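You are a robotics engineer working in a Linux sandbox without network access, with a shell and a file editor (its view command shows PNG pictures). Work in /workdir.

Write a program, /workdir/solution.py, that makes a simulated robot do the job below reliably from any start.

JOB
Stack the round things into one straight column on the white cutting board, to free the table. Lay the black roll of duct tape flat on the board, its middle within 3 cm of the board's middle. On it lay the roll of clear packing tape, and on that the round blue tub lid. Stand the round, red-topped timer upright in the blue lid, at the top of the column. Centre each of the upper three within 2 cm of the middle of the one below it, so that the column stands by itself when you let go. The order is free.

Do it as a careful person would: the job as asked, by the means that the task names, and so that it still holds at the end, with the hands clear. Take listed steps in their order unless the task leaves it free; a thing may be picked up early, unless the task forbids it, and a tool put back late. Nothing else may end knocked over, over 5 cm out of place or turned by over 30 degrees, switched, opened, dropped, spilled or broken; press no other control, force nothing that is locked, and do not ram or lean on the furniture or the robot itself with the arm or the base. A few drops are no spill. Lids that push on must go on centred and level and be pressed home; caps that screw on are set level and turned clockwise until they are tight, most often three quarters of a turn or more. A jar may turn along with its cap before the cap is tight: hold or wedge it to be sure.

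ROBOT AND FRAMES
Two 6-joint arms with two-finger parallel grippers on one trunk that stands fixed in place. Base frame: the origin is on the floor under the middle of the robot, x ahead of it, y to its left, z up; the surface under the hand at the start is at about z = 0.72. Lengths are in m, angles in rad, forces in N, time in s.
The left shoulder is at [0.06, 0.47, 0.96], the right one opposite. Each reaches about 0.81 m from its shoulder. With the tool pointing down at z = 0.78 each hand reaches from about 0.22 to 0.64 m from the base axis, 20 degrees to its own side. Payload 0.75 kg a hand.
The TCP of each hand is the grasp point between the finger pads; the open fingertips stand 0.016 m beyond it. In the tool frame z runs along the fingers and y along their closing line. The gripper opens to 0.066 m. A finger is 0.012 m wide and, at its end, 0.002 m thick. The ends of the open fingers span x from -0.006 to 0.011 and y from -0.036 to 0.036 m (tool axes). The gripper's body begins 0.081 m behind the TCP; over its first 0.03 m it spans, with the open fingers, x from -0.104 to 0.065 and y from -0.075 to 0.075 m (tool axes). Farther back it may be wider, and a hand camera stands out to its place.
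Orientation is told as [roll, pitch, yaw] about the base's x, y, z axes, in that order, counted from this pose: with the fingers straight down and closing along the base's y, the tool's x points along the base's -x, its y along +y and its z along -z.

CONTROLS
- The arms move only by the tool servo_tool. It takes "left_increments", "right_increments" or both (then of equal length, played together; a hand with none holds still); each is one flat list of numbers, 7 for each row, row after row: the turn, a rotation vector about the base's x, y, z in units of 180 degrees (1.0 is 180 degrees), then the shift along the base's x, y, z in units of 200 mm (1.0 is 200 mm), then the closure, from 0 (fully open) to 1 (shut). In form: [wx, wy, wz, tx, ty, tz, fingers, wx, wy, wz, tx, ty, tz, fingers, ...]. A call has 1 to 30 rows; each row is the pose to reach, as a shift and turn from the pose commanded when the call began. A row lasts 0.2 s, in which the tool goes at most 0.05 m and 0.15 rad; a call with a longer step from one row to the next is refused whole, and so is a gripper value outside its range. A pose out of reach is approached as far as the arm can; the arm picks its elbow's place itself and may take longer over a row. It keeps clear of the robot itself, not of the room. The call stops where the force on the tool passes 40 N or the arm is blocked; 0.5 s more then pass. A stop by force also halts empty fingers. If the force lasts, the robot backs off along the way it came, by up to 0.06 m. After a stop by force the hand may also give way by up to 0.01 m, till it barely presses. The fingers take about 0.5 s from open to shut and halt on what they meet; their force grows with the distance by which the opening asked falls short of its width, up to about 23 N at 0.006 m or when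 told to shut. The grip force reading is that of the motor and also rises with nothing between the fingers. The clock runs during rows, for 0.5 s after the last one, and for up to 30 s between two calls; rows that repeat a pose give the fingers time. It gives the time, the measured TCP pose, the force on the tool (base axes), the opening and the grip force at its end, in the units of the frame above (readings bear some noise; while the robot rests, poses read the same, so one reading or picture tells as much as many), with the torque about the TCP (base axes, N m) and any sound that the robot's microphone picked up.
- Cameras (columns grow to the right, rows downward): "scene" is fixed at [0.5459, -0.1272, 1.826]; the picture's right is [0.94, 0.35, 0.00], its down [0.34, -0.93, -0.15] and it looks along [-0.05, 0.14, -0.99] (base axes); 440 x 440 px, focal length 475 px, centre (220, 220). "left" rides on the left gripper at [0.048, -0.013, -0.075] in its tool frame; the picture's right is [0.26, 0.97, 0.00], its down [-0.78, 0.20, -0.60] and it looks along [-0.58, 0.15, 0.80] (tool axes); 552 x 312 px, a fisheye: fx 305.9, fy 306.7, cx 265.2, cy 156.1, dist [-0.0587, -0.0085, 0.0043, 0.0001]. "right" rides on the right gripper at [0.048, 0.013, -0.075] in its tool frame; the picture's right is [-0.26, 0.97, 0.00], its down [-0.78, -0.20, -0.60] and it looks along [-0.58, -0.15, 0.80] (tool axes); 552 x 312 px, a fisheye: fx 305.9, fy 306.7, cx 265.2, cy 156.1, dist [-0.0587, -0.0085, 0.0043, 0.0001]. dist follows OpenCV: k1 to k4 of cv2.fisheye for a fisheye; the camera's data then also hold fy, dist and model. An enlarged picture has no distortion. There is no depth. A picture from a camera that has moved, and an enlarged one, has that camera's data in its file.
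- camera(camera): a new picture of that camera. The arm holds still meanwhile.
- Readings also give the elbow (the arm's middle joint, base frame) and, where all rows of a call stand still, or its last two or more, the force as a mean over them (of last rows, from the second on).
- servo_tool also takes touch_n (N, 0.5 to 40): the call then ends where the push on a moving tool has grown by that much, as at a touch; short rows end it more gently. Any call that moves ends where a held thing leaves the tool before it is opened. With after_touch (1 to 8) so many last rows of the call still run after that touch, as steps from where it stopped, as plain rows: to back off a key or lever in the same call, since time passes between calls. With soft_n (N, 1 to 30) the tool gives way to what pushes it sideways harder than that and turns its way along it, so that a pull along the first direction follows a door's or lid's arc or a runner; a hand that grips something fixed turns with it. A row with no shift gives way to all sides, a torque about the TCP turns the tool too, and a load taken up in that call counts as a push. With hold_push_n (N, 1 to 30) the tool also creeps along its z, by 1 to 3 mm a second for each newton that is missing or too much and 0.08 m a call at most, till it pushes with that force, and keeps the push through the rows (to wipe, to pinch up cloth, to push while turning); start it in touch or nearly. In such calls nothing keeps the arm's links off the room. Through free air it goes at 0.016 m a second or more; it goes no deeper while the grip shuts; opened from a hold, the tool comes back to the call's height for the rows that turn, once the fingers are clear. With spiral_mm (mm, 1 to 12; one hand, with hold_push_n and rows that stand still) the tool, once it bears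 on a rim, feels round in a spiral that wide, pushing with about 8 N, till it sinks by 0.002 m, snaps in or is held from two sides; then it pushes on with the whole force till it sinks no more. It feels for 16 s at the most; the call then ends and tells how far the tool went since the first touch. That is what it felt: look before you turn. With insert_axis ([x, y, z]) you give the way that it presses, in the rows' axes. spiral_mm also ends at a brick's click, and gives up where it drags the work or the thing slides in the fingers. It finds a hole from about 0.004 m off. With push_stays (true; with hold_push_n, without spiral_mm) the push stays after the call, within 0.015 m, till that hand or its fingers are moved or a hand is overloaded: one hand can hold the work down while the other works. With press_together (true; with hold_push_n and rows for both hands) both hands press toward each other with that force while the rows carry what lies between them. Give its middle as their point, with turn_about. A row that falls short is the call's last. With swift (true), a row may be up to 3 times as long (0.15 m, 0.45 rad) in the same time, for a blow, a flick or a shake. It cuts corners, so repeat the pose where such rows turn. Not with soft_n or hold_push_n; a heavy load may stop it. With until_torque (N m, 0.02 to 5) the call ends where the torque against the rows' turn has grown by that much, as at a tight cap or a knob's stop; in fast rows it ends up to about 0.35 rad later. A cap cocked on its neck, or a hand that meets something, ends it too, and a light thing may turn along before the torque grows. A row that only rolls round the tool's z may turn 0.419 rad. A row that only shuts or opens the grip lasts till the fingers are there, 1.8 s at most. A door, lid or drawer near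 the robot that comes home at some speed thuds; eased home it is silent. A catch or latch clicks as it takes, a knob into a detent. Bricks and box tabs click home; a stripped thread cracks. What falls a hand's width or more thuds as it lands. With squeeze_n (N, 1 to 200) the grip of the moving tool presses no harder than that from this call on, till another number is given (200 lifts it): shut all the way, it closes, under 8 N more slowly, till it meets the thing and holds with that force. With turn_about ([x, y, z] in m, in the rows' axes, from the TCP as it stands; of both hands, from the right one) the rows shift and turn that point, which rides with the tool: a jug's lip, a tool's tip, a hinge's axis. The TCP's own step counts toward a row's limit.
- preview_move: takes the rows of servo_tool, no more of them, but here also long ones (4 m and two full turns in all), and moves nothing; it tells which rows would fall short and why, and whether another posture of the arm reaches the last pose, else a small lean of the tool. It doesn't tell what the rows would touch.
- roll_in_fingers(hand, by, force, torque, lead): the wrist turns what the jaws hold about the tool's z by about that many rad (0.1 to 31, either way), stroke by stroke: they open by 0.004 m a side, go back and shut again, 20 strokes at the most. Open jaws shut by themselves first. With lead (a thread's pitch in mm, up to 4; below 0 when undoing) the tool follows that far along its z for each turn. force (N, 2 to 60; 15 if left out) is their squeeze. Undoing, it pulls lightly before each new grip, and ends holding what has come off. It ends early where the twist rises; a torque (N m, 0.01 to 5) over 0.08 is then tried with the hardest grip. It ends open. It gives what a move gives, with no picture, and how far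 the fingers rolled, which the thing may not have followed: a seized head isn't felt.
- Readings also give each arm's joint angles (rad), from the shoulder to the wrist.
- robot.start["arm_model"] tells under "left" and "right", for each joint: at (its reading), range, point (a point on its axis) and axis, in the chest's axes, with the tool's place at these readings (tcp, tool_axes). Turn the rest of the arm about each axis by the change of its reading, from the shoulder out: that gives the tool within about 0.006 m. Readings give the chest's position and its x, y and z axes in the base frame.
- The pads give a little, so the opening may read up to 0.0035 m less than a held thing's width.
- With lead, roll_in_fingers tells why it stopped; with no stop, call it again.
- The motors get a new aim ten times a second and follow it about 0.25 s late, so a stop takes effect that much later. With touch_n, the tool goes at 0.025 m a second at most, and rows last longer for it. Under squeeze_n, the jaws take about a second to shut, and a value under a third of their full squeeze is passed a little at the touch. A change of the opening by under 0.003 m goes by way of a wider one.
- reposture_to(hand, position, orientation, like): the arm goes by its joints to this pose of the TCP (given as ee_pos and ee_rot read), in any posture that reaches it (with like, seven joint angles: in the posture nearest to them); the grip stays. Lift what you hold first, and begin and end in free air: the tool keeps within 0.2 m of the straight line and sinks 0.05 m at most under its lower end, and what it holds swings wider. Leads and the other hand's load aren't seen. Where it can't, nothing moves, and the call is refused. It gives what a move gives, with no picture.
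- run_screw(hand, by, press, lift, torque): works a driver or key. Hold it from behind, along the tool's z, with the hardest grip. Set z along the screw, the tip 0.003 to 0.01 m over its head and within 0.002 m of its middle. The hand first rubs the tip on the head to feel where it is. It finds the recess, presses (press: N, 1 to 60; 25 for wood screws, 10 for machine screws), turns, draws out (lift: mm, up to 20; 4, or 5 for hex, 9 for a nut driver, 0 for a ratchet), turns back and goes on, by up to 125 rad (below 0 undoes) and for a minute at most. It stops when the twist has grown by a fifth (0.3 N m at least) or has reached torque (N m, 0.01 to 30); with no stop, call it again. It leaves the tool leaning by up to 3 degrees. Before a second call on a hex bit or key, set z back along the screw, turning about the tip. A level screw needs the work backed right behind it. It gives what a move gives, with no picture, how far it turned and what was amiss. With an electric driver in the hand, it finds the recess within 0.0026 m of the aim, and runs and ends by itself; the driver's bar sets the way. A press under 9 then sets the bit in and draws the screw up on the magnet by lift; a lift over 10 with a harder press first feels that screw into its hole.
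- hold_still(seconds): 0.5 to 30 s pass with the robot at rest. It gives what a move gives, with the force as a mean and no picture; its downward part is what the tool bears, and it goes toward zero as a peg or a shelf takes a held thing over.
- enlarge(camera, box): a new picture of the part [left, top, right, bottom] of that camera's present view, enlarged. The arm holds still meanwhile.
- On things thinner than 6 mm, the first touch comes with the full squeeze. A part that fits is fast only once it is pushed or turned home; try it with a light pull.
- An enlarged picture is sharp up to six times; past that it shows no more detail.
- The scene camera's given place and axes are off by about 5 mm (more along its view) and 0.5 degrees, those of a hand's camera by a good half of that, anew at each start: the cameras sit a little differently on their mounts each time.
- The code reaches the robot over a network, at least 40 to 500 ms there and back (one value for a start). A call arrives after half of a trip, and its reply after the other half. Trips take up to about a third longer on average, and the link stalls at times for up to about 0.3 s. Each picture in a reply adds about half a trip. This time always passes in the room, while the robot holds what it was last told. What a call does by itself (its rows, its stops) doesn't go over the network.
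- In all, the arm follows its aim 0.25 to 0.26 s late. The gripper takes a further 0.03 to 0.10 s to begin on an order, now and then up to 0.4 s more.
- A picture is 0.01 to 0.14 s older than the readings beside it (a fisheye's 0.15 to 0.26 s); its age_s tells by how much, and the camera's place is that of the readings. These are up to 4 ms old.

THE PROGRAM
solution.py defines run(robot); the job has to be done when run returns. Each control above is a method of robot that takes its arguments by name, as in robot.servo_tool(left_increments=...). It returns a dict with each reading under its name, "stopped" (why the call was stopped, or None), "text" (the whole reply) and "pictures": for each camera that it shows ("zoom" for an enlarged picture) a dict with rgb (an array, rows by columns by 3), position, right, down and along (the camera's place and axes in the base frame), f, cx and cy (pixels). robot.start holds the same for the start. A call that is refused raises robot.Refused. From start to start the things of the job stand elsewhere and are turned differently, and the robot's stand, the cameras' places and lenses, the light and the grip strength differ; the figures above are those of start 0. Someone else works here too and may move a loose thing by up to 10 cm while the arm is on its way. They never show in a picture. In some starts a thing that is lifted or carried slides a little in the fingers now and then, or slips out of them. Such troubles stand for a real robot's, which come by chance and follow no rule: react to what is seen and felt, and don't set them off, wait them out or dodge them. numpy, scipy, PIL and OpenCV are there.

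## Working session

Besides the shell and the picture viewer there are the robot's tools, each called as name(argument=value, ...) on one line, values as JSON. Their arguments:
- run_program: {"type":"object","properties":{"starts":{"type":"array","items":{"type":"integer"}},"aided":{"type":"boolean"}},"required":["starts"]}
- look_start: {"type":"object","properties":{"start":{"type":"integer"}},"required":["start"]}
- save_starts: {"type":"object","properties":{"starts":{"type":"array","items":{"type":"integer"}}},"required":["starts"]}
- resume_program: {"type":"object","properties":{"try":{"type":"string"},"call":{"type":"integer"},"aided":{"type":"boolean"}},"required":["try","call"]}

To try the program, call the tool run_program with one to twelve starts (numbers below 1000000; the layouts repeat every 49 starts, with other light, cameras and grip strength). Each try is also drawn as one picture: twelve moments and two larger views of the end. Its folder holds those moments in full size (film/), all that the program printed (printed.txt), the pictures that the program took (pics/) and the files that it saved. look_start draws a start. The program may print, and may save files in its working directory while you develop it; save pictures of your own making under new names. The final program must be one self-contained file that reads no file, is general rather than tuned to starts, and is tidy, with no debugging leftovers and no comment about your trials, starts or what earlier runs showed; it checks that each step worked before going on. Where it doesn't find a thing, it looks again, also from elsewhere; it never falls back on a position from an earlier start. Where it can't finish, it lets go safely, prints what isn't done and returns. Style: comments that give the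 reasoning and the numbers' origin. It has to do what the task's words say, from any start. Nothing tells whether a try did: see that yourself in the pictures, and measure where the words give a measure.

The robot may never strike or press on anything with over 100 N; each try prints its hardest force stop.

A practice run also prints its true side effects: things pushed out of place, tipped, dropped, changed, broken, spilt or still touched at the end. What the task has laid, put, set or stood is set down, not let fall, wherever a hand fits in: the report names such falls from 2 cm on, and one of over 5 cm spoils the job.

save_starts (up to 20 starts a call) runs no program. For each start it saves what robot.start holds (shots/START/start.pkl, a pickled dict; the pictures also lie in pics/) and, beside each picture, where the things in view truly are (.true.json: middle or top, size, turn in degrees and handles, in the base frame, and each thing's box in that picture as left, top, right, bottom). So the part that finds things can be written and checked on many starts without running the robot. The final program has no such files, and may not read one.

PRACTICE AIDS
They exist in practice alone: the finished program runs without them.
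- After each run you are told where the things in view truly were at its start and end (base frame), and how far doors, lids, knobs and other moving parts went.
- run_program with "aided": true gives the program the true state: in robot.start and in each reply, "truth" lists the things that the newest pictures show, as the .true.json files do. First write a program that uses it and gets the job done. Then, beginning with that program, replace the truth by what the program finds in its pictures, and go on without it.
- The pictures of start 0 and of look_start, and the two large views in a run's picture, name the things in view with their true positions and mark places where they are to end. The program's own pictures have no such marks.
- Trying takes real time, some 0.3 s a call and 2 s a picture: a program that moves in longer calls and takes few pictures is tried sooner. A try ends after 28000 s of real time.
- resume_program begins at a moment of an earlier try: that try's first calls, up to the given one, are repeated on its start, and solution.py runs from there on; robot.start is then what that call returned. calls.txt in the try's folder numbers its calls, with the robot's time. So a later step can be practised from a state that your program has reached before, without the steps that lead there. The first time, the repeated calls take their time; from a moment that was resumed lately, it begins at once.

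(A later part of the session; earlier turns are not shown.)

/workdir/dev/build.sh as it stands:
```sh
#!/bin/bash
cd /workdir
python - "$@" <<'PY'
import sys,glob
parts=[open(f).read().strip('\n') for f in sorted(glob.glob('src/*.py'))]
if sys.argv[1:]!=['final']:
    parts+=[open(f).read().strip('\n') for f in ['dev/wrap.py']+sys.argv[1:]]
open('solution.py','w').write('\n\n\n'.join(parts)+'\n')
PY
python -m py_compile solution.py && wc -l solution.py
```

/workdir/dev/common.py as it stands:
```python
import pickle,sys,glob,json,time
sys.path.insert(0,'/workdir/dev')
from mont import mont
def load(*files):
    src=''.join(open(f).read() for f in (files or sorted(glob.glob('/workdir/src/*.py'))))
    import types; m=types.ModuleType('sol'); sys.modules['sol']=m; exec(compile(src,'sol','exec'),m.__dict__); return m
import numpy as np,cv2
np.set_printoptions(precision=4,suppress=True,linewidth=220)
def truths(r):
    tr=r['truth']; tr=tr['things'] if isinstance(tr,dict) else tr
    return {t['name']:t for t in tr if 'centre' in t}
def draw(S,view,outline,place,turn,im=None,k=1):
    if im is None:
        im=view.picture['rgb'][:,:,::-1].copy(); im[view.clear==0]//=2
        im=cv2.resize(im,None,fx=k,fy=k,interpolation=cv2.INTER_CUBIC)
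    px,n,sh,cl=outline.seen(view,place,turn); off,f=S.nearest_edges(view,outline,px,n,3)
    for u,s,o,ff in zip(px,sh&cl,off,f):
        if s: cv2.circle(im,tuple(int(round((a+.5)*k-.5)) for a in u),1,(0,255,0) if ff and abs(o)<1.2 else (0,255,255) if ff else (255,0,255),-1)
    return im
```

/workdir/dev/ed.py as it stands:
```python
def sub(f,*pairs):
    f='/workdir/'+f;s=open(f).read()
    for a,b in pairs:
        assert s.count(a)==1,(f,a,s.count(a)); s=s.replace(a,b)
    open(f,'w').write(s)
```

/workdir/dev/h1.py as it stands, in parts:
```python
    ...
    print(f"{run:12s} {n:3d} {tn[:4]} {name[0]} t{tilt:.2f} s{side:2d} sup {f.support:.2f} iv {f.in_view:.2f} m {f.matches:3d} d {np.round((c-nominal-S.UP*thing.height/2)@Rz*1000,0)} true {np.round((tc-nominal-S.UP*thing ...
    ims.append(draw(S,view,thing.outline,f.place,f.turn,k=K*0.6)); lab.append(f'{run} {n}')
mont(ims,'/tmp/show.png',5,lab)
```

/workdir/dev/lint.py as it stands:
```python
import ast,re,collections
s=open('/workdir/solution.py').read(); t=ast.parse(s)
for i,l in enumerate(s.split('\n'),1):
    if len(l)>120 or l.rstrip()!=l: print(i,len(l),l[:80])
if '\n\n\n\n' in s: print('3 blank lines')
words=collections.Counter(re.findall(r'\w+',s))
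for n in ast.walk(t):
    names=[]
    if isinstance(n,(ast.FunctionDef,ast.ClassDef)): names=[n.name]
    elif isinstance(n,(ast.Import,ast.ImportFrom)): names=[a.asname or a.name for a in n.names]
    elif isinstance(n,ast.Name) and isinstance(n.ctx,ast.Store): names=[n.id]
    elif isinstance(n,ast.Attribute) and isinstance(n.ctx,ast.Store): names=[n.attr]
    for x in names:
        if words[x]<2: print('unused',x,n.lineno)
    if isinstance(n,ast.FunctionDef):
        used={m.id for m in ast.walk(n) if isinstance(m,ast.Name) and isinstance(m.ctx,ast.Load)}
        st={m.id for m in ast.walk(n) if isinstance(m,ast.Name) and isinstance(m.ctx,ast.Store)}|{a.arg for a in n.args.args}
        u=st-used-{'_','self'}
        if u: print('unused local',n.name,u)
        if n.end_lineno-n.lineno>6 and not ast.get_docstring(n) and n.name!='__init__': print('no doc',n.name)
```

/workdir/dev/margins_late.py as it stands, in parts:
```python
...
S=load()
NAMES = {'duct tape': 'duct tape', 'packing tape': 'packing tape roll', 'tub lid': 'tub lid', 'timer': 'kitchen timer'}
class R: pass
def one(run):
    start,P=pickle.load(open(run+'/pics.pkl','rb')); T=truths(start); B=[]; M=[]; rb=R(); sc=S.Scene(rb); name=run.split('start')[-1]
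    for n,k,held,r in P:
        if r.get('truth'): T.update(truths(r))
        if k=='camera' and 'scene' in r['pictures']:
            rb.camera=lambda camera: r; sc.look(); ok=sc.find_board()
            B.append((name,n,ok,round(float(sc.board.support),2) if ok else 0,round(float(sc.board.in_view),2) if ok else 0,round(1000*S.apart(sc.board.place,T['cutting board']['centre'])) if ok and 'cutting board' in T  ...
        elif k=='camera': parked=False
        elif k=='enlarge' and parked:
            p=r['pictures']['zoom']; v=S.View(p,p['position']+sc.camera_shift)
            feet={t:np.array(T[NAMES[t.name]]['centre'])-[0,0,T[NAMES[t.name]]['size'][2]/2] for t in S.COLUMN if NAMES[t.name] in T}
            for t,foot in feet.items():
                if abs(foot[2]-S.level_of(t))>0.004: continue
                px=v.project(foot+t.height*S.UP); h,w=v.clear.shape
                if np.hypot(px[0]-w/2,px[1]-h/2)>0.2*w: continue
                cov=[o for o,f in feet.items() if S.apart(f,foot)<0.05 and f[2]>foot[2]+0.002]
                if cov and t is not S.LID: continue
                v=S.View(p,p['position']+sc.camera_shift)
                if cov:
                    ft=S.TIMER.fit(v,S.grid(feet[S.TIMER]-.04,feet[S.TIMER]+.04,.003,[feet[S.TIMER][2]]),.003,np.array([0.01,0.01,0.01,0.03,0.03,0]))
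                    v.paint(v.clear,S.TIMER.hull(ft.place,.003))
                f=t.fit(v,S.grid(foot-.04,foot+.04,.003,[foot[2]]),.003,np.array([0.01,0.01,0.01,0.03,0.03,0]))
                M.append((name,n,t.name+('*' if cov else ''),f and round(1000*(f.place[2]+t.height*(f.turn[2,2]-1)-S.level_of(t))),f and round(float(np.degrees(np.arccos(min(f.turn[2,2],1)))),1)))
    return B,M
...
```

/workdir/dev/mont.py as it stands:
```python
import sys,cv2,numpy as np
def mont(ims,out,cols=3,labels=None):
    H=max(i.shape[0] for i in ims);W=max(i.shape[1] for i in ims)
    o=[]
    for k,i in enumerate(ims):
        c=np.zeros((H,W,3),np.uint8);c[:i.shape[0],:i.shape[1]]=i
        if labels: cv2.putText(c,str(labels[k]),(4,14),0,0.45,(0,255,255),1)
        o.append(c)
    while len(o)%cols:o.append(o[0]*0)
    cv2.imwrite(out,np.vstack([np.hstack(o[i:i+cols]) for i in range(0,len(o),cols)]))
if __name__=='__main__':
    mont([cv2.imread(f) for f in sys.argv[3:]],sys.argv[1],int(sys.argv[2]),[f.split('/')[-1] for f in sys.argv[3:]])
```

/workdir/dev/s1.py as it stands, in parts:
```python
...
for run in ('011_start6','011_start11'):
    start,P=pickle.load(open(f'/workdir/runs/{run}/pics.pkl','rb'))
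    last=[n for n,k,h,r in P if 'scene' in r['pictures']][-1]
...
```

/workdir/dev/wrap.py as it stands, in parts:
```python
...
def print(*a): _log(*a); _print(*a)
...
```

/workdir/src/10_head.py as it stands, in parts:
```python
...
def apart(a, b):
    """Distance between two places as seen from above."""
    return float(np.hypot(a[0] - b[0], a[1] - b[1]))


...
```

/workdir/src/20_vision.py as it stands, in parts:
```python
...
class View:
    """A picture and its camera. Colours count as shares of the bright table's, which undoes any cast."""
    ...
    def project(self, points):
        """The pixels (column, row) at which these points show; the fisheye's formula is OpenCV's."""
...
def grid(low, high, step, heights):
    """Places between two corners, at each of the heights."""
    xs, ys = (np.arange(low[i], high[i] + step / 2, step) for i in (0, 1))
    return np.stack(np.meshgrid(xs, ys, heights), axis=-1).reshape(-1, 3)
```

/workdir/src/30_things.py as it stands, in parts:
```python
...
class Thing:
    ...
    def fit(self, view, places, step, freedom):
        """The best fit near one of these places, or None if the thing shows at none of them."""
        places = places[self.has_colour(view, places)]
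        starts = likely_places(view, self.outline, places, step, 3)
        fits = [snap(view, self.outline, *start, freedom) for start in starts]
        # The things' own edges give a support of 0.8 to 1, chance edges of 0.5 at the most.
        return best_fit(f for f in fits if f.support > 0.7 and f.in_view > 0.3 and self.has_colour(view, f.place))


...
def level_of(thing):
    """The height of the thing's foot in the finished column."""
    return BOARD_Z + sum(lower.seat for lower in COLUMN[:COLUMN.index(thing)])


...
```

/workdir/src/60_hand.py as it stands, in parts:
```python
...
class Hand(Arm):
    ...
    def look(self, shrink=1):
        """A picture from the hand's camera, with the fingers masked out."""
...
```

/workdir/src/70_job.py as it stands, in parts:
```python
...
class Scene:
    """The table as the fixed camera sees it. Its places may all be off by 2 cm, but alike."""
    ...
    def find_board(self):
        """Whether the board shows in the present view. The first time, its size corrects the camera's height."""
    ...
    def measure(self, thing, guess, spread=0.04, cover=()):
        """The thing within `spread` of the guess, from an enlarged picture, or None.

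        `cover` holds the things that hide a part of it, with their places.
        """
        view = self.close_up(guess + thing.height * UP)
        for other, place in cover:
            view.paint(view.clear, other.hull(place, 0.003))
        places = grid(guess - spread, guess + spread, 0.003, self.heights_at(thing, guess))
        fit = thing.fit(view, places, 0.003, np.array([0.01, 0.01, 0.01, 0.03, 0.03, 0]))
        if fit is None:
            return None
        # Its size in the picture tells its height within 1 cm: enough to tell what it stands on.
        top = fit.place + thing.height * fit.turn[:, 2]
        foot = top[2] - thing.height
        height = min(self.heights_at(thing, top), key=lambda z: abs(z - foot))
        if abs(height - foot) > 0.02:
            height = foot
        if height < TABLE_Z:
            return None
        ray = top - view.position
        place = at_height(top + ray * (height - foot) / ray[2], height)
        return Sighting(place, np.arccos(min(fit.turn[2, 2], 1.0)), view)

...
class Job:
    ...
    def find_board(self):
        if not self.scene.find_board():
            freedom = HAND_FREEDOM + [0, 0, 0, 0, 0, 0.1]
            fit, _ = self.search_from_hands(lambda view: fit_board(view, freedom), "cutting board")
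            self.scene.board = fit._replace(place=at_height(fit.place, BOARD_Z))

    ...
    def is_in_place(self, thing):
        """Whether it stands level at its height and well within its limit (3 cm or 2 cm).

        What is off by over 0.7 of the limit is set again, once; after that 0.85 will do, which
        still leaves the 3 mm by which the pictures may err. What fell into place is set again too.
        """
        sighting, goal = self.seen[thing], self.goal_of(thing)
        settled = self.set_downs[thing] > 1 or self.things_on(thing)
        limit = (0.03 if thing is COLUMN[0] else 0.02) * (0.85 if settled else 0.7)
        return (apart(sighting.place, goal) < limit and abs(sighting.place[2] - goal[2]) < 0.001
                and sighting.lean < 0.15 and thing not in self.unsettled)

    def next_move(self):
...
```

```bash
cd /workdir/dev && cat > late_show.py <<'E'
from common import *
S=load()
NAMES = {'duct tape': 'duct tape', 'packing tape': 'packing tape roll', 'tub lid': 'tub lid', 'timer': 'kitchen timer'}
class R: pass
ims=[]
for run,t in (('012_start24',S.DUCT_TAPE),('025_start1100',S.DUCT_TAPE),('023_start4909',S.TIMER)):
    start,P=pickle.load(open(f'/workdir/runs/{run}/pics.pkl','rb')); T=truths(start); rb=R(); sc=S.Scene(rb)
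    for n,k,held,r in P:
        if r.get('truth'): T.update(truths(r))
        if k=='camera' and 'scene' in r['pictures']:
            rb.camera=lambda camera: r; sc.look(); sc.find_board(); parked=True
        elif k=='camera': parked=False
        elif k=='enlarge' and parked:
            p=r['pictures']['zoom']; v=S.View(p,p['position']+sc.camera_shift)
            feet={t:np.array(T[NAMES[t.name]]['centre'])-[0,0,T[NAMES[t.name]]['size'][2]/2] for t in S.COLUMN if NAMES[t.name] in T}
            foot=feet[t]
            if abs(foot[2]-S.level_of(t))>0.004 or S.apart(foot,sc.board.place)>.05: continue
            px=v.project(foot+t.height*S.UP); h,w=v.clear.shape
            if np.hypot(px[0]-w/2,px[1]-h/2)>0.2*w or [o for o,f in feet.items() if S.apart(f,foot)<0.05 and f[2]>foot[2]+0.002]: continue
            f=t.fit(v,S.grid(foot-.04,foot+.04,.003,[foot[2]]),.003,np.array([0.01,0.01,0.01,0.03,0.03,0]))
            print(run,n,f.place-foot,np.degrees(np.arccos(f.turn[2,2])).round(1),round(f.support,2),f.matches)
            im=draw(S,v,t.outline,f.place,f.turn,k=2); c=(v.project(f.place+t.height*.7*S.UP)*2).astype(int)
            ims.append(cv2.putText(im[max(c[1]-240,0):c[1]+240,max(c[0]-240,0):c[0]+240].copy(),f'{run} {n}',(4,16),0,.5,(0,255,255),1))
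ims=[cv2.resize(i,(480,480)) for i in ims][:6]; ims+=[ims[0]*0]*(6-len(ims))
cv2.imwrite('a.png',np.vstack([np.hstack(ims[:3]),np.hstack(ims[3:])]))
row=[cv2.resize(cv2.imread(f'/workdir/shots/{n}/pics/000_scene.png'),(330,330)) for n in (4915, 4916, 4949, 49006, 49009, 490001, 490024)]; row.append(row[0]*0)
cv2.imwrite('b.png',np.vstack([np.hstack(row[:4]),np.hstack(row[4:])]))
E
python late_show.py
```

```text
012_start24 48 [ 0.0141  0.0004 -0.0036] 7.0 0.99 111
025_start1100 41 [-0.013   0.0003 -0.0032] 6.1 1.0 112
023_start4909 188 [ 0.007  -0.0069 -0.0245] 1.0 0.88 49
023_start4909 189 [ 0.0042 -0.004   0.0089] 0.5 0.93 52
```

View /workdir/dev/a.png

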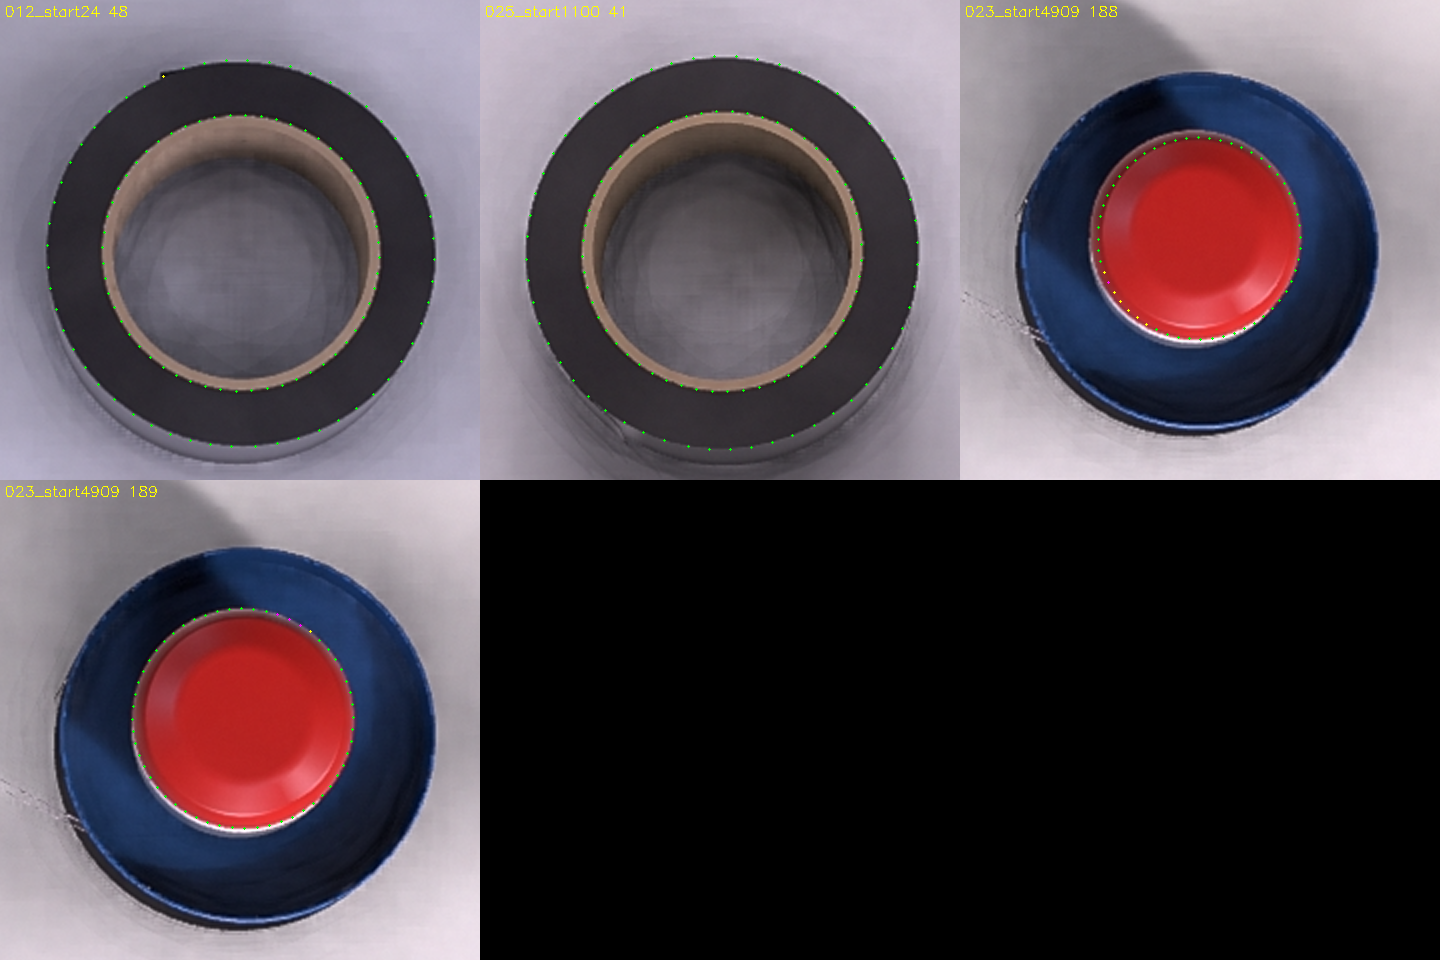

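View /workdir/dev/b.png

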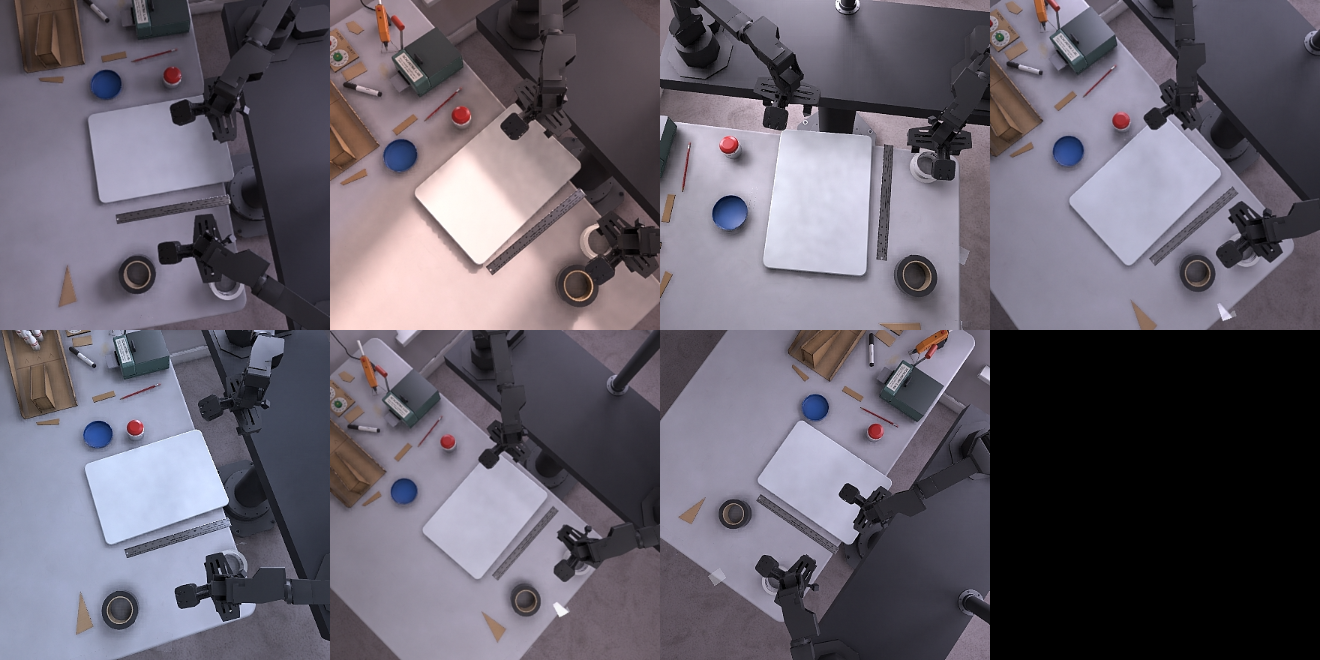

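```bash
cd /workdir/dev && python - <<'E'
from ed import sub
sub('src/70_job.py',
("""tells its height within 1 cm: enough""","""tells its height within 2.5 cm: enough"""),
("""        if abs(height - foot) > 0.02:
""","""        if abs(height - foot) > 0.03:
"""),
("""        return (apart(sighting.place, goal) < limit and abs(sighting.place[2] - goal[2]) < 0.001
                and sighting.lean < 0.15 and thing not in self.unsettled)
""","""        level = sighting.lean < 0.25        # a glossy side can feign 0.15 rad
        return (apart(sighting.place, goal) < limit and abs(sighting.place[2] - goal[2]) < 0.001
                and level and thing not in self.unsettled)
"""))
E
cd .. && dev/build.sh final && python dev/lint.py; awk 'length>120' solution.py | wc -l; diff dev/final_026.py solution.py; python -c "
s=[2005,3131,7777,12345,20202,31415,45678,54321,65537,77777,88888,99991];print([(x,x%49) for x in s])"; ls runs | sed 's/.*start//' | sort -un | tr '\n' ' '
```

```text
1259 solution.py
unused __add__ 141
0
337c337
<     top=ring_of(0.044, 12) + 0.005 * UP, tones=(ANY, (0.15, 9), ANY),
---
>     top=ring_of(0.044, 12) + 0.005 * UP, tones=(ANY, (0.09, 9), ANY),   # 0.4 lit, 0.13 in the timer's shade
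811a812,813
>         if fit is None and thing is PACKING_TAPE:   # its faint edges blur from near by; half the size sharpens them
>             fit = thing.fit(self.look(shrink=2), places, 0.004, HAND_FREEDOM)
1054c1056
<         # Its size in the picture tells its height within 1 cm: enough to tell what it stands on.
---
>         # Its size in the picture tells its height within 2.5 cm: enough to tell what it stands on.
1058c1060
<         if abs(height - foot) > 0.02:
---
>         if abs(height - foot) > 0.03:
1131,1133c1133,1136
<             if cover and thing is not LID:
<                 return self.seen[thing]     # a roll's top does not show under a thing; the lid's rim does
<             sighting = self.scene.measure(thing, self.seen[thing].place, cover=cover)
---
>             if thing is LID or not cover:   # a roll's top does not show under a thing; the lid's rim does
>                 sighting = self.scene.measure(thing, self.seen[thing].place, cover=cover)
>             if cover:                       # what still bears another thing cannot be elsewhere
>                 return sighting or self.seen[thing]
1167a1171
>         level = sighting.lean < 0.25        # a glossy side can feign 0.15 rad
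1169c1173
<                 and sighting.lean < 0.15 and thing not in self.unsettled)
---
>                 and level and thing not in self.unsettled)
[(2005, 45), (3131, 44), (7777, 35), (12345, 46), (20202, 14), (31415, 6), (45678, 10), (54321, 29), (65537, 24), (77777, 14), (88888, 2), (99991, 31)]
0 1 2 3 4 5 6 7 8 9 10 11 12 13 14 15 16 17 18 19 20 21 22 23 24 25 26 27 28 29 30 31 32 33 34 35 36 37 38 39 40 41 42 43 44 45 46 47 48 54 490 540 590 640 690 740 790 840 890 940 990 1040 1100 1159 1240 1262 4909 4916 4920 4925 9818 9827 49001 49025 49028 490003 490018 490033 
```

```bash
cd /workdir/dev && python - <<'E'
from ed import sub
sub('src/70_job.py',
("""        level = sighting.lean < 0.25        # a glossy""","""        upright = sighting.lean < 0.25      # a glossy"""),
("""                and level and thing""","""                and upright and thing"""))
sub('src/30_things.py',("chance edges of 0.5 at the most.","chance edges seldom over 0.5."))
E
cd .. && dev/build.sh final && python dev/lint.py; awk 'length>120' solution.py | wc -l; md5sum solution.py
```

```text
1259 solution.py
unused __add__ 141
0
cb27c1862b6699e8551103e7686d3c54  solution.py
```

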